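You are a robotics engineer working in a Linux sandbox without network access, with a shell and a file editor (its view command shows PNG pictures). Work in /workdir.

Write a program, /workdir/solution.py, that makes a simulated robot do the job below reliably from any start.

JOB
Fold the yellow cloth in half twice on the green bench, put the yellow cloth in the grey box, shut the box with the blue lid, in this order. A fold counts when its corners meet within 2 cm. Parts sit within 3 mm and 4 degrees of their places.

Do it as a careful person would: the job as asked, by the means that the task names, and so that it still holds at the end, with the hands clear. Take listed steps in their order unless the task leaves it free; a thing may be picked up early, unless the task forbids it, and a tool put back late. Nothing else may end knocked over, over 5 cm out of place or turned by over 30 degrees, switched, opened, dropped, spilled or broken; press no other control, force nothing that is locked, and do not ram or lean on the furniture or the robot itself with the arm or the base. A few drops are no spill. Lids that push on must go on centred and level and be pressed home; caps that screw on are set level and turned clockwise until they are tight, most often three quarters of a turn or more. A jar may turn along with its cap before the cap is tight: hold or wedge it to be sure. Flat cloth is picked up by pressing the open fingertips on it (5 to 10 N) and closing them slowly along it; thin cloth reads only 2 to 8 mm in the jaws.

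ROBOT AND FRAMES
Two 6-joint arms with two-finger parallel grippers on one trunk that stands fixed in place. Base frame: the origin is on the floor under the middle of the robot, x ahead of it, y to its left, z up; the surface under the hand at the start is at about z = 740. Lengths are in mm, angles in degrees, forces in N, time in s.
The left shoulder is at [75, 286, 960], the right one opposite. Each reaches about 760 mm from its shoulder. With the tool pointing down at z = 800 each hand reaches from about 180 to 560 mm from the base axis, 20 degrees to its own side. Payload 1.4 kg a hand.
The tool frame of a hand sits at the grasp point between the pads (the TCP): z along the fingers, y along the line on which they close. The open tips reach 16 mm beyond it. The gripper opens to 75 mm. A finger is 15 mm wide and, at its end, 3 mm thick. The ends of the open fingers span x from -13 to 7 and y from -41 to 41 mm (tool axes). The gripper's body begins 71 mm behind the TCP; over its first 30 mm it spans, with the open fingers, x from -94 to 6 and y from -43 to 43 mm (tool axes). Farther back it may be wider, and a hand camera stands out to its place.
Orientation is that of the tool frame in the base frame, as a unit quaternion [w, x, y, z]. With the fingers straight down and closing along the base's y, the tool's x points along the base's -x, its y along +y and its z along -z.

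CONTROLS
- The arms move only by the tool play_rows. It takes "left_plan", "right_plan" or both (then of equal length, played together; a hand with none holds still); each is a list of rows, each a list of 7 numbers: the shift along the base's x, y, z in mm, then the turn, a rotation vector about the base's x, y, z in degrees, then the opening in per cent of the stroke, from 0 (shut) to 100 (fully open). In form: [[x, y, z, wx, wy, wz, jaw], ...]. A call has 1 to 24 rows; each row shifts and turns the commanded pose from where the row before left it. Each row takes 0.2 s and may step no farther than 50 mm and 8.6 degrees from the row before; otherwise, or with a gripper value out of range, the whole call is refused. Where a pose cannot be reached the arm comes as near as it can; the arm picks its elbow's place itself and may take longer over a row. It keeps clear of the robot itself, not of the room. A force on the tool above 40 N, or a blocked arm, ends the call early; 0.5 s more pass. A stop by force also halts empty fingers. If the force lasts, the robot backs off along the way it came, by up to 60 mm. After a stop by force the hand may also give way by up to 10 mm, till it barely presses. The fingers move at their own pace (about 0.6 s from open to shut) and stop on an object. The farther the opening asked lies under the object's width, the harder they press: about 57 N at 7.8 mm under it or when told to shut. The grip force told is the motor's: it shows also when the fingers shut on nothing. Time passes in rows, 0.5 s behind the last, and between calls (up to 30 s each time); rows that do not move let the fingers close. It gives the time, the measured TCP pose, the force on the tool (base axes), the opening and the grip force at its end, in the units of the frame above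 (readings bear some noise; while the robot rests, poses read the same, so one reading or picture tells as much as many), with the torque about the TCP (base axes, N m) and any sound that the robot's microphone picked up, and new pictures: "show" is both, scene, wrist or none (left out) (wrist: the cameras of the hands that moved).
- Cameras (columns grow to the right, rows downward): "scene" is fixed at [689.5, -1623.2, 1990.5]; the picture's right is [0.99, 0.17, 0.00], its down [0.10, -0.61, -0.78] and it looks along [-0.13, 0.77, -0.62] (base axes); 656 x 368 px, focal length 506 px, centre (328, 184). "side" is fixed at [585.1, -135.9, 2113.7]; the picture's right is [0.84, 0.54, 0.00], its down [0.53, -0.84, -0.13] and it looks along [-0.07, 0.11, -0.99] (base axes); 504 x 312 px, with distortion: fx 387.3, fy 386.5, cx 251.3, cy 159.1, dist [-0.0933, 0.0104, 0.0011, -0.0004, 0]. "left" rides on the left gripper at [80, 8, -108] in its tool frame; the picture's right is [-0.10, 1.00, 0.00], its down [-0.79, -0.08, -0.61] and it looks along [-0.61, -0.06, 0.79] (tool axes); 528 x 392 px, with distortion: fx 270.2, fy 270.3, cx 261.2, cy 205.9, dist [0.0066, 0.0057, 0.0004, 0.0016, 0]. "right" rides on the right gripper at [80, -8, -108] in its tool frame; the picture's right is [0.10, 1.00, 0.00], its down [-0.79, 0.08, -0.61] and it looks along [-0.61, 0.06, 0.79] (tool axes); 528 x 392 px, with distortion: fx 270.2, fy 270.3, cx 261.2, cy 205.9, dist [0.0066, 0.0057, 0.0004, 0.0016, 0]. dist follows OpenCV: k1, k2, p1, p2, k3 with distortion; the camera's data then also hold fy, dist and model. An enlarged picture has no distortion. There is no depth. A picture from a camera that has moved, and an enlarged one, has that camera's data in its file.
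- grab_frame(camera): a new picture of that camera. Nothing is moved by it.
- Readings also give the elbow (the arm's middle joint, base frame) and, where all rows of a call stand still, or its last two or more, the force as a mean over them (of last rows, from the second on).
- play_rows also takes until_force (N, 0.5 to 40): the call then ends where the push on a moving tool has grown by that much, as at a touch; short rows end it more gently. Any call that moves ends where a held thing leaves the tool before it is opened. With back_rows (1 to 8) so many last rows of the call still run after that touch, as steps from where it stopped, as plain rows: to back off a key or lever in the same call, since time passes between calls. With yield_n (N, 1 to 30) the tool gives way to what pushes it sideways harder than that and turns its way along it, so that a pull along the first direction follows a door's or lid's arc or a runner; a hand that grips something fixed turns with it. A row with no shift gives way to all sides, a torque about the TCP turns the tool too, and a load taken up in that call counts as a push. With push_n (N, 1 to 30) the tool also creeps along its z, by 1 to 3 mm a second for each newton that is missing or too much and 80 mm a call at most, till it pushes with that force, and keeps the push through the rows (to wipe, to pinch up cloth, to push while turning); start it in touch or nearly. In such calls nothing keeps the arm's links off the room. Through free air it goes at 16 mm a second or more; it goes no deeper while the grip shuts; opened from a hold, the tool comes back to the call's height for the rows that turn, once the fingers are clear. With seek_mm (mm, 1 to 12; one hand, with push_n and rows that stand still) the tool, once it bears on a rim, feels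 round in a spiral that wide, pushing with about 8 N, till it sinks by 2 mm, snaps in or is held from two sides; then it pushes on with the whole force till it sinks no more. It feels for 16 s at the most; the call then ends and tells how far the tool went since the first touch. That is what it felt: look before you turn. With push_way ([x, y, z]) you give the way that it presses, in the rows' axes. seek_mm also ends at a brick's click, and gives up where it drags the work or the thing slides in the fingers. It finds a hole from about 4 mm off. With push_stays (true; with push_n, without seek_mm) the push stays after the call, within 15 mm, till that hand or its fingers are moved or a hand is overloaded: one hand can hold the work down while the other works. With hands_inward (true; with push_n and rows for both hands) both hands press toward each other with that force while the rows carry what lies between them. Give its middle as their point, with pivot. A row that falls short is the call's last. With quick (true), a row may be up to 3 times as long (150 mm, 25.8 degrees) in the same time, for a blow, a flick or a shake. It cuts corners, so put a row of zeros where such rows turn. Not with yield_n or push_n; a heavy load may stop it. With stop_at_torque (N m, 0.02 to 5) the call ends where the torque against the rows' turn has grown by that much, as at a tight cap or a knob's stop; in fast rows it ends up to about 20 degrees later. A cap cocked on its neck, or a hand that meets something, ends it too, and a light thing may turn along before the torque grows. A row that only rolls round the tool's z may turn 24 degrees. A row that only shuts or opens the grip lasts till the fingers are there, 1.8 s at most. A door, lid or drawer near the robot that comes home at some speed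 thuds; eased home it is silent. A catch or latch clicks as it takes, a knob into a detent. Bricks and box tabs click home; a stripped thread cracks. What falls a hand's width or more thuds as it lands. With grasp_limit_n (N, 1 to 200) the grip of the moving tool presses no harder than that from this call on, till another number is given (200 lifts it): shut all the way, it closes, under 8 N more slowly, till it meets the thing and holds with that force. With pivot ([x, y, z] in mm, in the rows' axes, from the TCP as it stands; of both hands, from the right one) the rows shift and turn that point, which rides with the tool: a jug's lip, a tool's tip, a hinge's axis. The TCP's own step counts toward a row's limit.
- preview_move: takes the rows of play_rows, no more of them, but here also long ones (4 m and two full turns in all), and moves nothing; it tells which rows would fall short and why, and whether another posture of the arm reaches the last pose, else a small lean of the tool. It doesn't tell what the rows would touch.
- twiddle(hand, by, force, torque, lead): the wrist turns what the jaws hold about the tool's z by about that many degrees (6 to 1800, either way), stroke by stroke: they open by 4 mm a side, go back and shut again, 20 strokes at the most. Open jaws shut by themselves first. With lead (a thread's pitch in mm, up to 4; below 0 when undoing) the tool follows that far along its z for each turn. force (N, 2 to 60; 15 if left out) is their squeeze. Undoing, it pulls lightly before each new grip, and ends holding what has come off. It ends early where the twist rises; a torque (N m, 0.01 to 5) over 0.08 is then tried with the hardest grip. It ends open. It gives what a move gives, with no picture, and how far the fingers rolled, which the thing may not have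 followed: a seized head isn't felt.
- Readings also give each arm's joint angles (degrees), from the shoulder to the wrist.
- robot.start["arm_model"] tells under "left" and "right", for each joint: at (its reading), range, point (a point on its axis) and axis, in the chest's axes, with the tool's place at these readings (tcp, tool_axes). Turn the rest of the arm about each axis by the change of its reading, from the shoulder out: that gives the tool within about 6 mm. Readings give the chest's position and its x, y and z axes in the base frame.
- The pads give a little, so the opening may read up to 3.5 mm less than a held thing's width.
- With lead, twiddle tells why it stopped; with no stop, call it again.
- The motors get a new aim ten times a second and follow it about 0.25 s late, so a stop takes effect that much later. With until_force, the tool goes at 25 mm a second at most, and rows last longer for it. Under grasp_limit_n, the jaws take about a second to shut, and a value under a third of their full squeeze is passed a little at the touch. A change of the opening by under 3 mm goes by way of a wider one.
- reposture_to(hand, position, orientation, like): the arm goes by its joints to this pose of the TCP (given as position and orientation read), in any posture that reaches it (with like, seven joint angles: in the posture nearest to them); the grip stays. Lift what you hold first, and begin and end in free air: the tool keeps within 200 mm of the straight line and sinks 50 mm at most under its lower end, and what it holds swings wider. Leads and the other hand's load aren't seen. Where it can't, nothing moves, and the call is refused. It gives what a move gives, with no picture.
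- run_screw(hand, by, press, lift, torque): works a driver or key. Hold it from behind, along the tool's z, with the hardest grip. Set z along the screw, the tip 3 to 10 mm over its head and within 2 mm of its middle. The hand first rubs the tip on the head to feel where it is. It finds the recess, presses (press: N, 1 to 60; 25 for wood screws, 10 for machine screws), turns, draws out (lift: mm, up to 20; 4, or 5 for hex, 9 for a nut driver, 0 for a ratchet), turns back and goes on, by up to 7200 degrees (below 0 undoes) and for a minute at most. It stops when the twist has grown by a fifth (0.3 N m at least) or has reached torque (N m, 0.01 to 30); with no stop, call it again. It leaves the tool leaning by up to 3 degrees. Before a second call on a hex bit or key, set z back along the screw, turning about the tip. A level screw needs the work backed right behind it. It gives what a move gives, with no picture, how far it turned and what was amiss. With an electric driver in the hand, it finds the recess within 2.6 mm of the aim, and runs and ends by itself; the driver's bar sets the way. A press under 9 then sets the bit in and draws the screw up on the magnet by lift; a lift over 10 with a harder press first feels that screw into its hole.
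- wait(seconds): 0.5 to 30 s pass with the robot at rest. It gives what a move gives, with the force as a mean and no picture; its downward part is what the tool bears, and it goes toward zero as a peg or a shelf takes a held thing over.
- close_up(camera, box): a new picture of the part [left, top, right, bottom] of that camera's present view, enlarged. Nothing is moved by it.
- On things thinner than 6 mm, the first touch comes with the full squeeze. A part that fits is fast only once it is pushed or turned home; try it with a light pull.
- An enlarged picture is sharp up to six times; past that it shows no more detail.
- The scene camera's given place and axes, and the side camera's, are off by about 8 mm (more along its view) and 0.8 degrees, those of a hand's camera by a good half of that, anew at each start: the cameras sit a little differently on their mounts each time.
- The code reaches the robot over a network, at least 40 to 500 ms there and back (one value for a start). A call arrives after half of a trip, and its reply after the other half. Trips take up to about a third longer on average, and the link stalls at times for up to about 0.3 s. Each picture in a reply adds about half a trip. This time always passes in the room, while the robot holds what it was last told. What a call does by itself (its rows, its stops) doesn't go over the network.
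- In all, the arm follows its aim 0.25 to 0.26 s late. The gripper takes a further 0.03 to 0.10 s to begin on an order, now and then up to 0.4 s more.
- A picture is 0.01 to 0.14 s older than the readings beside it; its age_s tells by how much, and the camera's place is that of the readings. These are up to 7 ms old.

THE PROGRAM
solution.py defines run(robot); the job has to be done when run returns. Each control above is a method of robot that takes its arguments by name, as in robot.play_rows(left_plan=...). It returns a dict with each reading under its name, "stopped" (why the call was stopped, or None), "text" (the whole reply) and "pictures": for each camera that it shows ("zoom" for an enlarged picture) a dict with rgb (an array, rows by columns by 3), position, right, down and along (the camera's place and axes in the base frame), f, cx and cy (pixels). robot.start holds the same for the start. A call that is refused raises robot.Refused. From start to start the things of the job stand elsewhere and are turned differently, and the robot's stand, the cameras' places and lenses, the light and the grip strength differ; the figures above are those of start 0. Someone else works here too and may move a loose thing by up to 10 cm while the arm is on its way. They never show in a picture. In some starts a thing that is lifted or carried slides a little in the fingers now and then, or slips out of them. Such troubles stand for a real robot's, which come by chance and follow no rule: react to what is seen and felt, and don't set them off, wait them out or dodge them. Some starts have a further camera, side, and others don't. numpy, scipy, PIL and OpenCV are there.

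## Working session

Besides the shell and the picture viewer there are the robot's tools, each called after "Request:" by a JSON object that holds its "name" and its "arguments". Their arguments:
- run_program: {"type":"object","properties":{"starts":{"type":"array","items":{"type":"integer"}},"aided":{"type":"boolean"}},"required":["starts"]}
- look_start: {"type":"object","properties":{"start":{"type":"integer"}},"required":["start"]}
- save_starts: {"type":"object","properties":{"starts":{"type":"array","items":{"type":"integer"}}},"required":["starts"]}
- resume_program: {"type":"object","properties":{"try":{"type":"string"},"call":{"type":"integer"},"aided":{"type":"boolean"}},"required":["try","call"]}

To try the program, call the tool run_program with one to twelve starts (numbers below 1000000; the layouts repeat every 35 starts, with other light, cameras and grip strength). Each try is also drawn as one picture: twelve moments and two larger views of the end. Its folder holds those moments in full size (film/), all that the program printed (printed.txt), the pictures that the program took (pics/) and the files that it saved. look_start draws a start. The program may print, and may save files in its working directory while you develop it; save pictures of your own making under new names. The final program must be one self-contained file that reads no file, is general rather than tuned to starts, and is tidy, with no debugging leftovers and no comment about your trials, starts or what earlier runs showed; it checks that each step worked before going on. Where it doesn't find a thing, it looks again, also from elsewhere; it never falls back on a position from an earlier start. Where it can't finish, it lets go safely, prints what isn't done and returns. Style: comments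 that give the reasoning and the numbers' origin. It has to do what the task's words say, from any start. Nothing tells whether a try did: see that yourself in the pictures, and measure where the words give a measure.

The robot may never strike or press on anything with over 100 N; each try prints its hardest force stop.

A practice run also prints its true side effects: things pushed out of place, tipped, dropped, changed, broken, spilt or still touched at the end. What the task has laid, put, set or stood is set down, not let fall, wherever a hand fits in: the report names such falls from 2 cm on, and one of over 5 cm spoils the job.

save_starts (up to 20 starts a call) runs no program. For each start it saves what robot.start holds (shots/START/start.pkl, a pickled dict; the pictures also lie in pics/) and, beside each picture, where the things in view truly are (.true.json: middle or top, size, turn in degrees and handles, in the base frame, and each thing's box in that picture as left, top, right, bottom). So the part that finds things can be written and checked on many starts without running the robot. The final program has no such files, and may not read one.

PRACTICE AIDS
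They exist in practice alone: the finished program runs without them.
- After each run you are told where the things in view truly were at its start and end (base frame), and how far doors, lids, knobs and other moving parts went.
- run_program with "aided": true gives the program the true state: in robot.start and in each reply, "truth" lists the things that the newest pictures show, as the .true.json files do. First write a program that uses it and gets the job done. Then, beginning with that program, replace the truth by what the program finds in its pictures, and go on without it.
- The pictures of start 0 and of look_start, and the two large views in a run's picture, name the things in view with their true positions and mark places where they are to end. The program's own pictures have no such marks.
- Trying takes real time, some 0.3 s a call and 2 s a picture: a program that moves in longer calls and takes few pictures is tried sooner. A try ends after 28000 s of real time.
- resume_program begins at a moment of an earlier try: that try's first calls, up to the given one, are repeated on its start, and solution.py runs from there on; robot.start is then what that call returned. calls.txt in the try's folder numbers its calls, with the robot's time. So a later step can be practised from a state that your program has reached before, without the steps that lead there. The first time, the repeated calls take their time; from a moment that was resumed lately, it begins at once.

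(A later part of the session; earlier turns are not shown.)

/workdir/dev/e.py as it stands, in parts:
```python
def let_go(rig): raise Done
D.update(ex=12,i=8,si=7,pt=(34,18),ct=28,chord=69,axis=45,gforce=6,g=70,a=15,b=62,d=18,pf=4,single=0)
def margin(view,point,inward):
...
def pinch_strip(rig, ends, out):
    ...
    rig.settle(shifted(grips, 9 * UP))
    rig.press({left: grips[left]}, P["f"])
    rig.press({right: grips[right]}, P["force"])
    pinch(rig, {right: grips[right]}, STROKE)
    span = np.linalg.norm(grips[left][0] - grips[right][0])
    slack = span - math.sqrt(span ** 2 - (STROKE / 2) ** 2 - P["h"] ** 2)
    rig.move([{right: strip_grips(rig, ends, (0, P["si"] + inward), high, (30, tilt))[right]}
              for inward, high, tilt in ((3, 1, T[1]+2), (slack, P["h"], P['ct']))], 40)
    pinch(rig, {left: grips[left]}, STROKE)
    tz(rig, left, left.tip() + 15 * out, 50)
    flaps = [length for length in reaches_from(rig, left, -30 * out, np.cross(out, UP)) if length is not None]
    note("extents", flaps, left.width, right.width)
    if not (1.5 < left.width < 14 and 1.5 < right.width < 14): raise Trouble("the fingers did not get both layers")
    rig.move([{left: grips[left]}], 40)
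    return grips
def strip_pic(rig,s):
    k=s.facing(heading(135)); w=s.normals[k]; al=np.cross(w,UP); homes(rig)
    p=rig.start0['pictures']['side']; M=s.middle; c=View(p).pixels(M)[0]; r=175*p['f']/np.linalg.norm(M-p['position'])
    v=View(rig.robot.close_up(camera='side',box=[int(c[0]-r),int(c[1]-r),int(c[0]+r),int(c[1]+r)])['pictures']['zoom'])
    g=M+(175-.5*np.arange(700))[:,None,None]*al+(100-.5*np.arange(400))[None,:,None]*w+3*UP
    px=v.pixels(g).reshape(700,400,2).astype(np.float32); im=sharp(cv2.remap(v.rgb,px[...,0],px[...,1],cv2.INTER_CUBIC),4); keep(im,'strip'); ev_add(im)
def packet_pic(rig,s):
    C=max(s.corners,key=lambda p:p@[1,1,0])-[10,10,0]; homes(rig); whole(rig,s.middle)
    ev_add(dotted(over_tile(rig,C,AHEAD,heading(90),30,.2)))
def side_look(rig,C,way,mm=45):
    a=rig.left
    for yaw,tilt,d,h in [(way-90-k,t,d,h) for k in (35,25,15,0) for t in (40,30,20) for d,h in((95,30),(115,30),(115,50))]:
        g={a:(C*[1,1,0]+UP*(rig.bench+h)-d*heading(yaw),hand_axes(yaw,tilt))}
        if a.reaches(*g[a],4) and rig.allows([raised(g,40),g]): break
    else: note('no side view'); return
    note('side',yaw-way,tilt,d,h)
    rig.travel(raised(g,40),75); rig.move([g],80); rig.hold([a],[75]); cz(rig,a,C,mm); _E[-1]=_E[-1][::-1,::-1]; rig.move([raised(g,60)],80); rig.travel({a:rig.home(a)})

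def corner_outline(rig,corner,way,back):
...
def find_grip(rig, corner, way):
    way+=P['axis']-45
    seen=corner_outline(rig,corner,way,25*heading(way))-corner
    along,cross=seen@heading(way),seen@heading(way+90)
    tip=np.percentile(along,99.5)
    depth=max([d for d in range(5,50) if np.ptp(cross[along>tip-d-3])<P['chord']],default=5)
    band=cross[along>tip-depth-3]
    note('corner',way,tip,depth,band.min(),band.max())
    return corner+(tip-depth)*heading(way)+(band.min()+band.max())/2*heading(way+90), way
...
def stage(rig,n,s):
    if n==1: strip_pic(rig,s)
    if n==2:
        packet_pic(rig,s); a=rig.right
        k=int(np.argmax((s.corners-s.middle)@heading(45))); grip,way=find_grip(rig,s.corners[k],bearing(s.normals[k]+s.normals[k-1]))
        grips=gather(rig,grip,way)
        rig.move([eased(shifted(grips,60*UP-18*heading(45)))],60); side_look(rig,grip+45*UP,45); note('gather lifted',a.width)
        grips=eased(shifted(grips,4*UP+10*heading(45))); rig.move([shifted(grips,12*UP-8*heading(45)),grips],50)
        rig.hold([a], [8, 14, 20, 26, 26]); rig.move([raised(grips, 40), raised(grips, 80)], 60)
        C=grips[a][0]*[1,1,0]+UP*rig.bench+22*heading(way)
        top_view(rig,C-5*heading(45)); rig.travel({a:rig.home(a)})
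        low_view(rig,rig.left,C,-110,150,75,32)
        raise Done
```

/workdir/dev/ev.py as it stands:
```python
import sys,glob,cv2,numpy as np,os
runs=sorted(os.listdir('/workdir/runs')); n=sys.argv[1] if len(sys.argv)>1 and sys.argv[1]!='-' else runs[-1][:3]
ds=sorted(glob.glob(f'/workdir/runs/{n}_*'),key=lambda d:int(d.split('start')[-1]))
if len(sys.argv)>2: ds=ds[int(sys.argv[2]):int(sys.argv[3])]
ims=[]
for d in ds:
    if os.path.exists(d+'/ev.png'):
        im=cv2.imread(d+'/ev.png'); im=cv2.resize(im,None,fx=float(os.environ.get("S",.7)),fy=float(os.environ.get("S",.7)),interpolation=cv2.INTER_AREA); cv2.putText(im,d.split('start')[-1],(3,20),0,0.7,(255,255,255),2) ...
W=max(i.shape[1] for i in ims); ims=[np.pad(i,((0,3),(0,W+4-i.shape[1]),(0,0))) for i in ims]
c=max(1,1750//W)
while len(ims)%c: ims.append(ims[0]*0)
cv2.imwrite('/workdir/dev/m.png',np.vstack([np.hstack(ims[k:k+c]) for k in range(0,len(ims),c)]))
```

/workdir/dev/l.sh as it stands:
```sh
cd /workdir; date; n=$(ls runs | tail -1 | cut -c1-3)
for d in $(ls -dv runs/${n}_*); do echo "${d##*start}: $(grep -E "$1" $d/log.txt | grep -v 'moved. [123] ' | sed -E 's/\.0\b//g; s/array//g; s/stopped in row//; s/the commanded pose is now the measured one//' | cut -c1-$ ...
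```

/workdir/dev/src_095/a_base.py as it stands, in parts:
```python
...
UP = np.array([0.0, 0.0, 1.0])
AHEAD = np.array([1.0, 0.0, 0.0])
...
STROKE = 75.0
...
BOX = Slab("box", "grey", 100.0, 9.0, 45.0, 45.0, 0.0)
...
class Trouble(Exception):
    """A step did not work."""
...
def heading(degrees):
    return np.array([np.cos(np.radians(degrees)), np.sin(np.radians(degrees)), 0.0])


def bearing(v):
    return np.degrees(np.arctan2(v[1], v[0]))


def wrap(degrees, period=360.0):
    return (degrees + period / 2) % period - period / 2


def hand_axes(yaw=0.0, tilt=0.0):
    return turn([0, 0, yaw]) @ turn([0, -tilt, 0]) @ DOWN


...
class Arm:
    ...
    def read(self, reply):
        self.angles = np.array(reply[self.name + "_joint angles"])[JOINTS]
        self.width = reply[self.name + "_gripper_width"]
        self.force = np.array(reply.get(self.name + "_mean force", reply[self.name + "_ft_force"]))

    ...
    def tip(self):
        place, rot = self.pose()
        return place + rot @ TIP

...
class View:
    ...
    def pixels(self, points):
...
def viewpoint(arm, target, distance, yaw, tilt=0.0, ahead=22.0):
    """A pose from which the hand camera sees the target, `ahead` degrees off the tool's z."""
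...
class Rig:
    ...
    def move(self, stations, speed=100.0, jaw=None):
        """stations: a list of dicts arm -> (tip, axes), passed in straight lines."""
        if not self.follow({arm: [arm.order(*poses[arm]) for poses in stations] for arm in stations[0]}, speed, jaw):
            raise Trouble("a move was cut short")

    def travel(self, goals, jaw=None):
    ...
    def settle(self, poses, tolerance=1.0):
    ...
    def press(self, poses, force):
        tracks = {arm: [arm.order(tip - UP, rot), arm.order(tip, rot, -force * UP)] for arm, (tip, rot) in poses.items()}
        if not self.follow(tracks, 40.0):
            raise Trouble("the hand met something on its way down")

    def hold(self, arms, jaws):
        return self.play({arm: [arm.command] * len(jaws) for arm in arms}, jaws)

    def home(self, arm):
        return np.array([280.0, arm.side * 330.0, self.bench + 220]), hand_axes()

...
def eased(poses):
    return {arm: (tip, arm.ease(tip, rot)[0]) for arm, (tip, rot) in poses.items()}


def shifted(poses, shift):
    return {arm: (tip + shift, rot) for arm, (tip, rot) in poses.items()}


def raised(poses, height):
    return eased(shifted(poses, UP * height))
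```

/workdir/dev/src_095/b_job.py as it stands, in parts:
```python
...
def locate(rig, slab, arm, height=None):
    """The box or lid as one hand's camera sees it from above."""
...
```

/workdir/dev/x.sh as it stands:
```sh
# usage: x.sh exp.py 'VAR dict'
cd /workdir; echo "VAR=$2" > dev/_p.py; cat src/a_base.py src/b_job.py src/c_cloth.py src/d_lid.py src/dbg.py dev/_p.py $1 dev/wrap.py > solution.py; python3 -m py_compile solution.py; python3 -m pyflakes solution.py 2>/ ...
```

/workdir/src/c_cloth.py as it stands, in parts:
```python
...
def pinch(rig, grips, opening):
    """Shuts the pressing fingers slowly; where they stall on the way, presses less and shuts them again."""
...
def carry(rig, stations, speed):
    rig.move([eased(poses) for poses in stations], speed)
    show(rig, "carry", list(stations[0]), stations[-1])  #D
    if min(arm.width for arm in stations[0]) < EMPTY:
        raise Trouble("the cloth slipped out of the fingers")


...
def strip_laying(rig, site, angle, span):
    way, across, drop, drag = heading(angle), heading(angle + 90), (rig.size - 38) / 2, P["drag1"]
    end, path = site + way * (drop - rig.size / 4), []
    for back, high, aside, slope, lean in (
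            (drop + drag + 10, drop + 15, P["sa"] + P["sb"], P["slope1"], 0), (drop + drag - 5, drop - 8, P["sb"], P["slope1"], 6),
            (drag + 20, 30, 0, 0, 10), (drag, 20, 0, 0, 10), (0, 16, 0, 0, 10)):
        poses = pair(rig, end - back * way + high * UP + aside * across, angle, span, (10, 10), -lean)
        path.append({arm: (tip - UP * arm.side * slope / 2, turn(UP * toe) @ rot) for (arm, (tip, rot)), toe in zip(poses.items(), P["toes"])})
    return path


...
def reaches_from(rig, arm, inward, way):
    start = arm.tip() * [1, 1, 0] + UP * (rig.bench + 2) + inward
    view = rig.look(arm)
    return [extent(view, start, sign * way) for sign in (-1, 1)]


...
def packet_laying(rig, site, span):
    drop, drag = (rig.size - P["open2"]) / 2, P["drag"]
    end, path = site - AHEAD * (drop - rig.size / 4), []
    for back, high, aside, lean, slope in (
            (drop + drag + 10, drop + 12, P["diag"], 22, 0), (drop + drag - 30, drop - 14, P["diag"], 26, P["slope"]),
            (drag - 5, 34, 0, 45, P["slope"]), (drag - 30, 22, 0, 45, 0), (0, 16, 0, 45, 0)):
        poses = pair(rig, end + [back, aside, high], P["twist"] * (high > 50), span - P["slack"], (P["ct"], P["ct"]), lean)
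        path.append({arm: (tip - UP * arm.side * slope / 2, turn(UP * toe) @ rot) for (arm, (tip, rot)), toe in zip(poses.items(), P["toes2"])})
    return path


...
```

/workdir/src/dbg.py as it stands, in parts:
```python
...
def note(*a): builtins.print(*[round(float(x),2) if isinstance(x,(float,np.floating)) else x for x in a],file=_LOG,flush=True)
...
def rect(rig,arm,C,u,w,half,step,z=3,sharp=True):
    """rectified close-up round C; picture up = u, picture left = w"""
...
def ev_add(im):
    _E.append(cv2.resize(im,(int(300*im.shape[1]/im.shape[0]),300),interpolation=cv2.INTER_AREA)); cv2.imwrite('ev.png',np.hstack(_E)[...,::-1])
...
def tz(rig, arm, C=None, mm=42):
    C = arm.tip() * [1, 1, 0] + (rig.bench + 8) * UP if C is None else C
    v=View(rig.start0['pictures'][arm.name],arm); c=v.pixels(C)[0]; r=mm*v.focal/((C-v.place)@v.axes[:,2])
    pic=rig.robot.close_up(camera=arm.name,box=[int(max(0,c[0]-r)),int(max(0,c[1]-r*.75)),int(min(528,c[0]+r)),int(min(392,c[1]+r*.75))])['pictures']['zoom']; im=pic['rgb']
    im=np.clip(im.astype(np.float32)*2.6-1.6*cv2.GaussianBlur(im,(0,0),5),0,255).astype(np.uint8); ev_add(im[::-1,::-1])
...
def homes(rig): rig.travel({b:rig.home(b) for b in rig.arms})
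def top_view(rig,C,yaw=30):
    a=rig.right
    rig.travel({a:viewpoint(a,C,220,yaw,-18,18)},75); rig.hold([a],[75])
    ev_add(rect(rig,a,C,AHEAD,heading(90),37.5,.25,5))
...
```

View /workdir/dev/m.png

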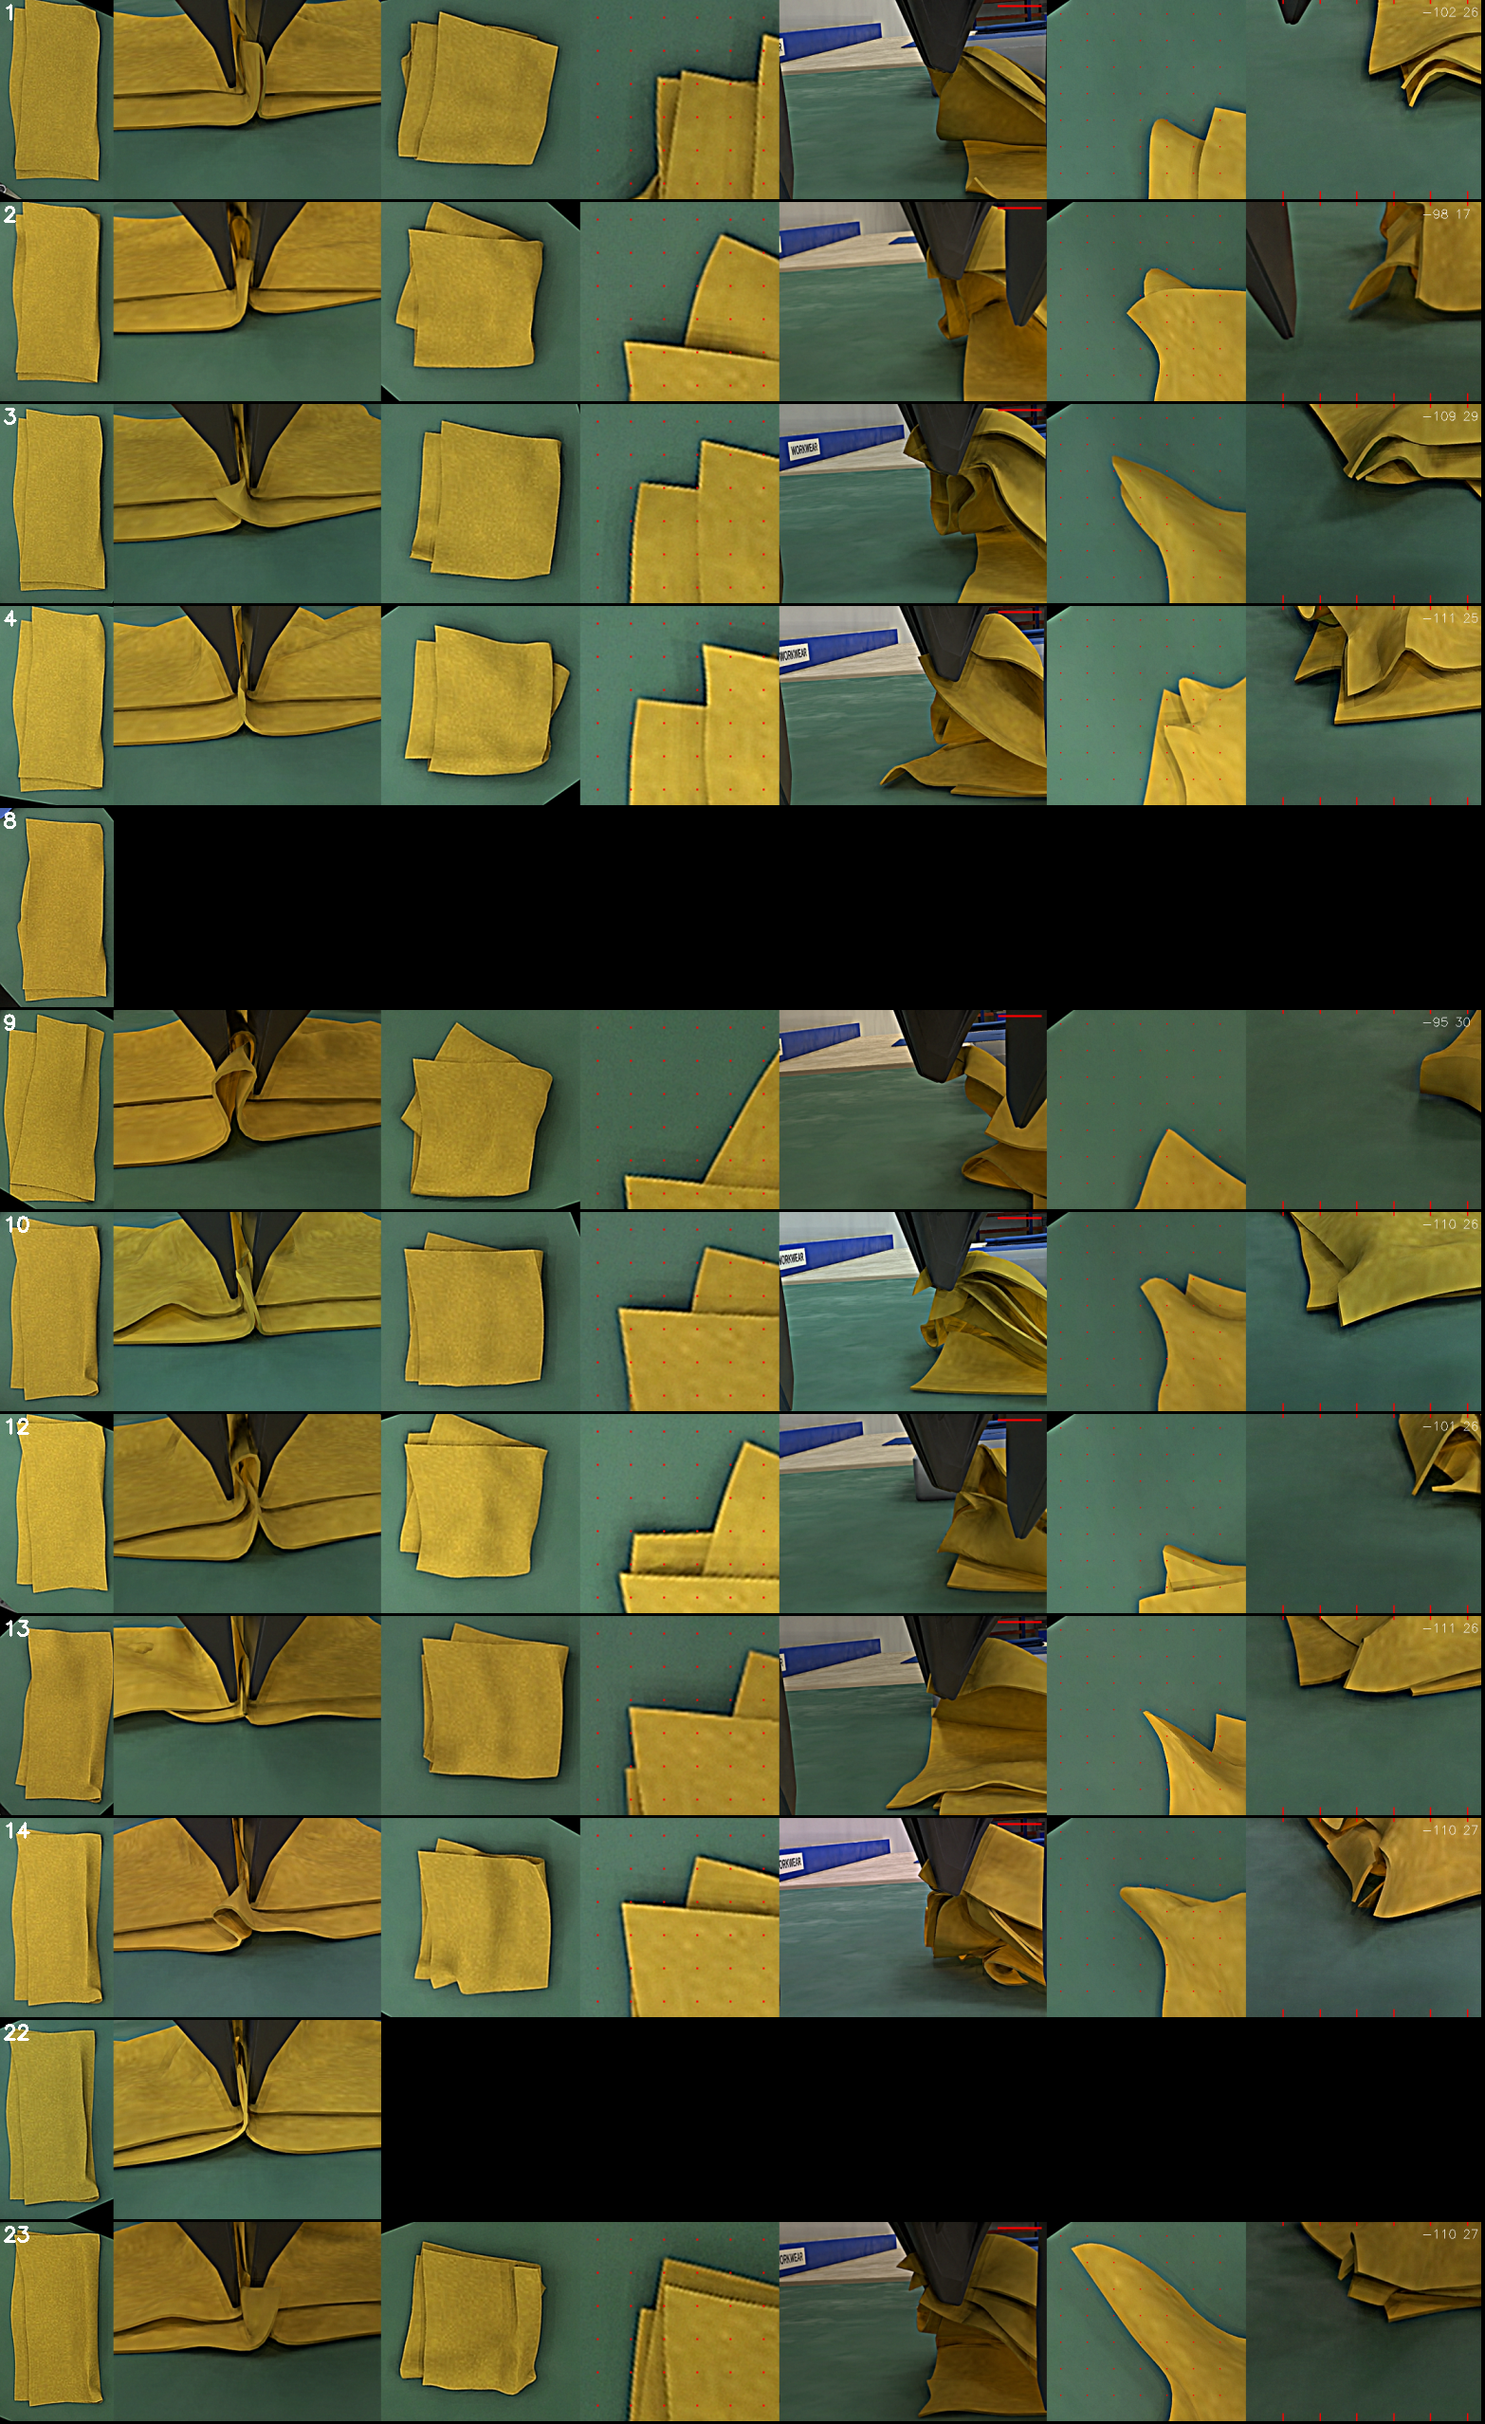

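```bash
cd /workdir; python3 - <<'E'
s=open('dev/e.py').read()
s=s.replace("    band=cross[along>tip-depth-3]\n","    band=cross[along>tip-depth-3]; depth+=P['deeper']\n").replace("chord=69,","chord=69,deeper=11,")
s=s.replace("        top_view(rig,C-5*heading(45)); rig.travel({a:rig.home(a)})\n","        rig.travel({a:rig.home(a)})\n")
open('dev/e.py','w').write(s)
s=open('src/c_cloth.py').read()
s=s.replace('(rig.size - 38) / 2, P["drag1"]','(rig.size - P["open1"] - 2) / 2, P["drag1"]')
open('src/c_cloth.py','w').write(s)
E
bash dev/x.sh dev/e.py "(lambda N:{**{k:dict(open1=55,offs=(-9,-10.5),**N) for k in (1,2,3)},**{k:dict(open1=55,offs=(-9,-10.5)) for k in (4,8,9)},**{k:dict(open1=44,offs=(-11,-12.5),**N) for k in (10,12,13)},**{k:dict(offs=(-7,-17),**N) for k in (14,22,23)}})(dict(toes=(0,0),sa=0,sb=0,slope1=0))"
```

```text
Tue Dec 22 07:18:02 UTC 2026
```

Request:
{"name": "run_program", "arguments": {"starts": [1,2,3,4,8,9,10,12,13,14,22,23], "aided": true}}

```text
start 1: the program ran to its end; ended at 196 s after 114 calls; force stops 0; side effects: none; picture: runs/098_start1/film.png
truly, at the start (base frame, mm): yellow cloth middle [479.0, -72.0, 741.0]; green bench top [599.0, -50.0, 740.0], turned -90.0 degrees; box top [450.0, -370.0, 744.0], turned -90.0 degrees; blue lid middle [436.0, 246.0, 758.0], turned 1.0 degrees; grey box middle [450.0, -370.0, 762.0], turned -90.0 degrees
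truly, at the end (base frame, mm): yellow cloth middle [467.0, -12.0, 752.0]; green bench top [599.0, -50.0, 740.0], turned -90.0 degrees; box top [450.0, -370.0, 744.0], turned -90.0 degrees; blue lid middle [436.0, 246.0, 758.0], turned 1.0 degrees; grey box middle [450.0, -370.0, 762.0], turned -90.0 degrees

start 2: the program ran to its end; ended at 183 s after 107 calls; force stops 0; side effects: none; picture: runs/098_start2/film.png
truly, at the start (base frame, mm): yellow cloth middle [447.0, -26.0, 741.0]; green bench top [549.0, -50.0, 740.0], turned -90.0 degrees; box top [400.0, -370.0, 744.0], turned -90.0 degrees; blue lid middle [412.0, 326.0, 758.0], turned -103.0 degrees; grey box middle [400.0, -370.0, 762.0], turned -90.0 degrees
truly, at the end (base frame, mm): yellow cloth middle [457.0, -6.0, 749.0]; green bench top [549.0, -50.0, 740.0], turned -90.0 degrees; box top [400.0, -370.0, 744.0], turned -90.0 degrees; blue lid middle [412.0, 326.0, 758.0], turned -103.0 degrees; grey box middle [400.0, -370.0, 762.0], turned -90.0 degrees

start 3: the program ran to its end; ended at 224 s after 112 calls; force stops 0; side effects: none; picture: runs/098_start3/film.png
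truly, at the start (base frame, mm): yellow cloth middle [392.0, 21.0, 741.0]; green bench top [549.0, 0.0, 740.0], turned -90.0 degrees; box top [400.0, -320.0, 744.0], turned -90.0 degrees; blue lid middle [432.0, 356.0, 758.0], turned 54.0 degrees; grey box middle [400.0, -320.0, 762.0], turned -90.0 degrees
truly, at the end (base frame, mm): yellow cloth middle [463.0, 36.0, 749.0]; green bench top [549.0, 0.0, 740.0], turned -90.0 degrees; box top [400.0, -320.0, 744.0], turned -90.0 degrees; blue lid middle [432.0, 356.0, 758.0], turned 54.0 degrees; grey box middle [400.0, -320.0, 762.0], turned -90.0 degrees

start 4: the program ran to its end; ended at 182 s after 109 calls; force stops 0; side effects: none; picture: runs/098_start4/film.png
truly, at the start (base frame, mm): yellow cloth middle [375.0, 2.0, 741.0]; green bench top [549.0, 0.0, 740.0], turned -90.0 degrees; box top [400.0, -320.0, 744.0], turned -90.0 degrees; blue lid middle [519.0, 420.0, 758.0], turned 106.0 degrees; grey box middle [400.0, -320.0, 762.0], turned -90.0 degrees
truly, at the end (base frame, mm): yellow cloth middle [435.0, 57.0, 749.0]; green bench top [549.0, 0.0, 740.0], turned -90.0 degrees; box top [400.0, -320.0, 744.0], turned -90.0 degrees; blue lid middle [519.0, 420.0, 758.0], turned 106.0 degrees; grey box middle [400.0, -320.0, 762.0], turned -90.0 degrees

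start 8: the program ran to its end; ended at 111 s after 69 calls; force stops 0; side effects: gc cloth is still touched; picture: runs/098_start8/film.png
truly, at the start (base frame, mm): yellow cloth middle [514.0, -42.0, 741.0]; green bench top [649.0, -50.0, 740.0], turned -90.0 degrees; box top [500.0, -370.0, 744.0], turned -90.0 degrees; blue lid middle [570.0, 317.0, 758.0], turned 94.0 degrees; grey box middle [500.0, -370.0, 762.0], turned -90.0 degrees
truly, at the end (base frame, mm): yellow cloth middle [461.0, 6.0, 749.0]; green bench top [649.0, -50.0, 740.0], turned -90.0 degrees; box top [500.0, -370.0, 744.0], turned -90.0 degrees; blue lid middle [570.0, 317.0, 758.0], turned 94.0 degrees; grey box middle [500.0, -370.0, 762.0], turned -90.0 degrees
fold: the fingers did not get both layers

start 9: the program ran to its end; ended at 220 s after 108 calls; force stops 0; side effects: none; picture: runs/098_start9/film.png
truly, at the start (base frame, mm): yellow cloth middle [396.0, -46.0, 741.0]; green bench top [549.0, 0.0, 740.0], turned -90.0 degrees; box top [400.0, -320.0, 744.0], turned -90.0 degrees; blue lid middle [459.0, 301.0, 758.0], turned -161.0 degrees; grey box middle [400.0, -320.0, 762.0], turned -90.0 degrees
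truly, at the end (base frame, mm): yellow cloth middle [447.0, 14.0, 748.0]; green bench top [549.0, 0.0, 740.0], turned -90.0 degrees; box top [400.0, -320.0, 744.0], turned -90.0 degrees; blue lid middle [409.0, 342.0, 758.0], turned -162.0 degrees; grey box middle [400.0, -320.0, 762.0], turned -90.0 degrees

start 10: the program ran to its end; ended at 208 s after 108 calls; force stops 0; side effects: none; picture: runs/098_start10/film.png
truly, at the start (base frame, mm): yellow cloth middle [380.0, -56.0, 741.0]; green bench top [549.0, -50.0, 740.0], turned -90.0 degrees; box top [400.0, -370.0, 744.0], turned -90.0 degrees; blue lid middle [454.0, 301.0, 758.0], turned 178.0 degrees; grey box middle [400.0, -370.0, 762.0], turned -90.0 degrees
truly, at the end (base frame, mm): yellow cloth middle [454.0, -13.0, 749.0]; green bench top [549.0, -50.0, 740.0], turned -90.0 degrees; box top [400.0, -370.0, 744.0], turned -90.0 degrees; blue lid middle [454.0, 301.0, 758.0], turned 178.0 degrees; grey box middle [400.0, -370.0, 762.0], turned -90.0 degrees

start 12: the program ran to its end; ended at 190 s after 106 calls; force stops 0; side effects: none; picture: runs/098_start12/film.png
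truly, at the start (base frame, mm): yellow cloth middle [458.0, -19.0, 741.0]; green bench top [599.0, 0.0, 740.0], turned -90.0 degrees; box top [450.0, -320.0, 744.0], turned -90.0 degrees; blue lid middle [472.0, 371.0, 758.0], turned 111.0 degrees; grey box middle [450.0, -320.0, 762.0], turned -90.0 degrees
truly, at the end (base frame, mm): yellow cloth middle [452.0, 23.0, 749.0]; green bench top [599.0, 0.0, 740.0], turned -90.0 degrees; box top [450.0, -320.0, 744.0], turned -90.0 degrees; blue lid middle [472.0, 371.0, 758.0], turned 111.0 degrees; grey box middle [450.0, -320.0, 762.0], turned -90.0 degrees

start 13: the program ran to its end; ended at 204 s after 112 calls; force stops 0; side effects: none; picture: runs/098_start13/film.png
truly, at the start (base frame, mm): yellow cloth middle [426.0, -17.0, 741.0]; green bench top [599.0, 0.0, 740.0], turned -90.0 degrees; box top [450.0, -320.0, 744.0], turned -90.0 degrees; blue lid middle [504.0, 355.0, 758.0], turned 124.0 degrees; grey box middle [450.0, -320.0, 762.0], turned -90.0 degrees
truly, at the end (base frame, mm): yellow cloth middle [467.0, 25.0, 749.0]; green bench top [599.0, 0.0, 740.0], turned -90.0 degrees; box top [450.0, -320.0, 744.0], turned -90.0 degrees; blue lid middle [504.0, 355.0, 758.0], turned 124.0 degrees; grey box middle [450.0, -320.0, 762.0], turned -90.0 degrees

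start 14: the program ran to its end; ended at 210 s after 111 calls; force stops 0; side effects: none; picture: runs/098_start14/film.png
truly, at the start (base frame, mm): yellow cloth middle [416.0, -40.0, 741.0]; green bench top [549.0, -50.0, 740.0], turned -90.0 degrees; box top [400.0, -370.0, 744.0], turned -90.0 degrees; blue lid middle [440.0, 389.0, 758.0], turned -97.0 degrees; grey box middle [400.0, -370.0, 762.0], turned -90.0 degrees
truly, at the end (base frame, mm): yellow cloth middle [451.0, -27.0, 748.0]; green bench top [549.0, -50.0, 740.0], turned -90.0 degrees; box top [400.0, -370.0, 744.0], turned -90.0 degrees; blue lid middle [440.0, 389.0, 758.0], turned -97.0 degrees; grey box middle [400.0, -370.0, 762.0], turned -90.0 degrees

start 22: the program ran to its end; ended at 208 s after 110 calls; force stops 0; side effects: none; picture: runs/098_start22/film.png
truly, at the start (base frame, mm): yellow cloth middle [412.0, -37.0, 741.0]; green bench top [549.0, -50.0, 740.0], turned -90.0 degrees; box top [400.0, -370.0, 744.0], turned -90.0 degrees; blue lid middle [371.0, 266.0, 758.0], turned 139.0 degrees; grey box middle [400.0, -370.0, 762.0], turned -90.0 degrees
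truly, at the end (base frame, mm): yellow cloth middle [447.0, -17.0, 751.0]; green bench top [549.0, -50.0, 740.0], turned -90.0 degrees; box top [400.0, -370.0, 744.0], turned -90.0 degrees; blue lid middle [371.0, 266.0, 758.0], turned 139.0 degrees; grey box middle [400.0, -370.0, 762.0], turned -90.0 degrees

start 23: the program ran to its end; ended at 218 s after 110 calls; force stops 0; side effects: none; picture: runs/098_start23/film.png
truly, at the start (base frame, mm): yellow cloth middle [369.0, -37.0, 741.0]; green bench top [549.0, -50.0, 740.0], turned -90.0 degrees; box top [400.0, -370.0, 744.0], turned -90.0 degrees; blue lid middle [507.0, 324.0, 758.0], turned 144.0 degrees; grey box middle [400.0, -370.0, 762.0], turned -90.0 degrees
truly, at the end (base frame, mm): yellow cloth middle [450.0, -25.0, 750.0]; green bench top [549.0, -50.0, 740.0], turned -90.0 degrees; box top [400.0, -370.0, 744.0], turned -90.0 degrees; blue lid middle [507.0, 324.0, 758.0], turned 144.0 degrees; grey box middle [400.0, -370.0, 762.0], turned -90.0 degrees
```

```bash
cd /workdir; W=100 bash dev/l.sh 'TROUBLE|^extent|^margin|^span|^stalled|^gather [0-9]' | cut -c1-420; S=.7 python3 dev/ev.py - 0 12
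```

```text
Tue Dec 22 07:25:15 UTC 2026
1: extent [89, 131, 116, 132] [2.6, 2.1]|margin 0.21 30.5|span 161.77 116.27|extents [116, 117] 3.6 3.7|gather 5.3|
2: extent [113, 141, 115, 133] [2, 2.3]|margin 0.07 29.5|span 158.91 114.41|extents [122, 113] 3.2 3.2|gather 5|
3: extent [115, None, 117, 139] [2.1, 1.7]|margin 0.16 36.5|span 157.25 105.75|extents [132, 112] 3.6 3.3|gather 4.1|
4: extent [113, 141, 114, 132] [2.3, 2.5]|margin 0.19 30|span 160.16 115.16|extents [118, 115] 5.6 3.2|gather 6.3|
8: extent [111, None, 115, None] [2.3, 5.6]|margin 0.04 27.5|span 130.57 103|stalled [44.9]|extents [137, 153] 44.9 2.9|TROUBLE fold the fingers did not get both layers|
9: extent [94, 132, 116, 127] [2, 2.4]|margin 0.26 18.5|span 135.89 103|extents [127, 119] 3.2 2.9|gather 4.7|
10: extent [114, None, 118, 115] [2.2, 2.1]|margin 0.2 29|span 156.07 112.07|extents [118, 126] 4.2 3.2|gather 4.4|
12: extent [114, None, 116, 142] [4.5, 2.9]|margin 0.12 39|span 159.54 105.54|extents [112, 116] 3.3 3|gather 4.6|
13: extent [114, 142, 118, None] [2.1, 2]|margin 0.14 41|span 161.7 105.7|extents [138, 113] 3.2 2.2|gather 5|
14: extent [106, None, 118, None] [1.9, 2.2]|margin 0.01 34|span 126.49 103|extents [137, 137] 7.7 3.1|gather 3|
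22: extent [94, None, 117, None] [1.7, 1.9]|margin 0.01 41|span 144.3 103.3|extents [120, 118] 3.4 3|gather 3.8|
23: extent [108, None, 119, None] [1.5, 1.9]|margin 0.01 28.5|span 124.82 103|extents [119, 120] 8 3.7|gather 4.3|
```

View /workdir/dev/m.png

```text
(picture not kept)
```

```bash
cd /workdir; python3 - <<'E'
s=open('src/c_cloth.py').read()
s=s.replace('(rig.size - P["open1"] - 2) / 2, P["drag1"]','rig.size / 2 - 3, P["drag1"]').replace('drop, drag = (rig.size - P["open2"]) / 2, P["drag"]','drop, drag = rig.size / 2 - 32, P["drag"]')
open('src/c_cloth.py','w').write(s)
s=open('dev/e.py').read()
s=s[:s.index('def side_look')]
a=s.index("    pinch(rig, {left: grips[left]}, STROKE)"); b=s.index("    rig.move([{left: grips[left]}], 40)")
s=s[:a]+'''    for n in range(P['again']+1):
        pinch(rig, {left: grips[left]}, STROKE)
        flaps = reaches_from(rig, left, -30 * out, np.cross(out, UP))
        note("extents", flaps, left.width, right.width)
        if None in flaps or (abs(flaps[0]-flaps[1]-2)<10 and max(flaps)<128 and left.width<14) or n==P['again']: break
        rig.hold([left],list(np.linspace(left.width,STROKE,8)[1:])+[STROKE])
        grips[left]=grips[left][0]+np.clip((flaps[1]-flaps[0])/4,-5,5)*np.cross(out,UP),grips[left][1]
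        rig.move([{left:shifted(grips,4*UP)[left]}],40); rig.settle({left:shifted(grips,4*UP)[left]}); rig.press({left: grips[left]}, P["f"])
    tz(rig, left, left.tip() + 15 * out, 50)
    if not (1.5 < left.width < 14 and 1.5 < right.width < 14): raise Trouble("the fingers did not get both layers")
'''+s[b:]
s+='''D.update(open1=55,toes=(0,0),sa=0,sb=0,slope1=0,again=2,depth=30,end=114,gt=5)
def pack(rig, packet):
    arm, box = rig.right, rig.places["box"]
    k = int(np.argmin((packet.corners - packet.middle) @ heading(45)))
    way = bearing(packet.middle - packet.corners[k])
    grip = packet.corners[k] + P['depth'] * heading(way) + UP
    grips = eased({arm: (grip, hand_axes(way, P['gt']))})
    rig.travel({**raised(grips, 70), rig.left: rig.home(rig.left)}, STROKE)
    rig.move([shifted(grips, 35 * UP), shifted(grips, 12 * UP)], 60)
    rig.settle(shifted(grips, 12 * UP))
    rig.press(grips, 5)
    pinch(rig, grips, STROKE); note('gather', arm.width); tz(rig,arm)
    rig.move([grips], 60)
    final = 45 + wrap(bearing(box[1][:, 0]), 90)
    middle = box[0] * [1, 1, 0] + rig.bench * UP; end=P['end']-P['depth']
    path = [{arm: (middle - along * heading(final) + high * UP, hand_axes(final, 0))} for along, high in (
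        (-135, 250), (-105, 205), (-30, 125), (35, 66), (end - 15, 30), (end, 12))]
    rise = [grip + up * UP + along * heading(way) for up, along in ((15, 0), (110, 30), (190, 90), (250, 110))]
    over = path[0][arm][0]
    carry(rig, [{arm: (place, hand_axes(way, tilt))} for place, tilt in zip(rise, (P['gt'], 0, 0, 0))], 70)
    carry(rig, [{arm: (rise[-1] + t * (over - rise[-1]), hand_axes(way + t * (final - way), 0))} for t in (0.25, 0.5, 0.75, 1)], 90)
    zoom(rig,'scene',over-110*UP,150)
    carry(rig, path[1:], 50)
    rig.hold([arm], [8, 14, 20, 26, 26])
    rig.move([raised(path[-1], 40), raised(path[-1], 80)], 60)
def zoom(rig,cam,C,mm):
    p=rig.start0['pictures'][cam]; c=View(p).pixels(C)[0]; r=mm*p['f']/np.linalg.norm(C-p['position'])
    ev_add(rig.robot.close_up(camera=cam,box=[int(c[0]-r*.8),int(c[1]-r*.8),int(c[0]+r*.8),int(c[1]+r*.8)])['pictures']['zoom']['rgb'])
def stage(rig,n,s):
    if n==1: strip_pic(rig,s)
    if n==2:
        packet_pic(rig,s); locate(rig,BOX,rig.right); pack(rig,s); homes(rig)
        B=rig.places['box'][0]-41*UP; a=rig.right
        rig.travel({a:viewpoint(a,B+[-10,0,0],330,0,-12,18)},75); rig.hold([a],[75]); ev_add(rect(rig,a,B,AHEAD,heading(90),105,.5))
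        top_view(rig,B+[62,66,0],15); homes(rig)
        raise Done
'''
open('dev/e.py','w').write(s)
E
bash dev/x.sh dev/e.py "{**{k:dict(offs=(-6,-10.5),depth=30) for k in (1,2,3)},**{k:dict(offs=(-6,-10.5),depth=22) for k in (4,8,9)},**{k:dict(offs=(-3.5,-8),depth=30) for k in (10,12,13)},**{k:dict(offs=(-8,-9),depth=38,open1=60) for k in (14,22,23)}}"
```

```text
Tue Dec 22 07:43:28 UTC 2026
```

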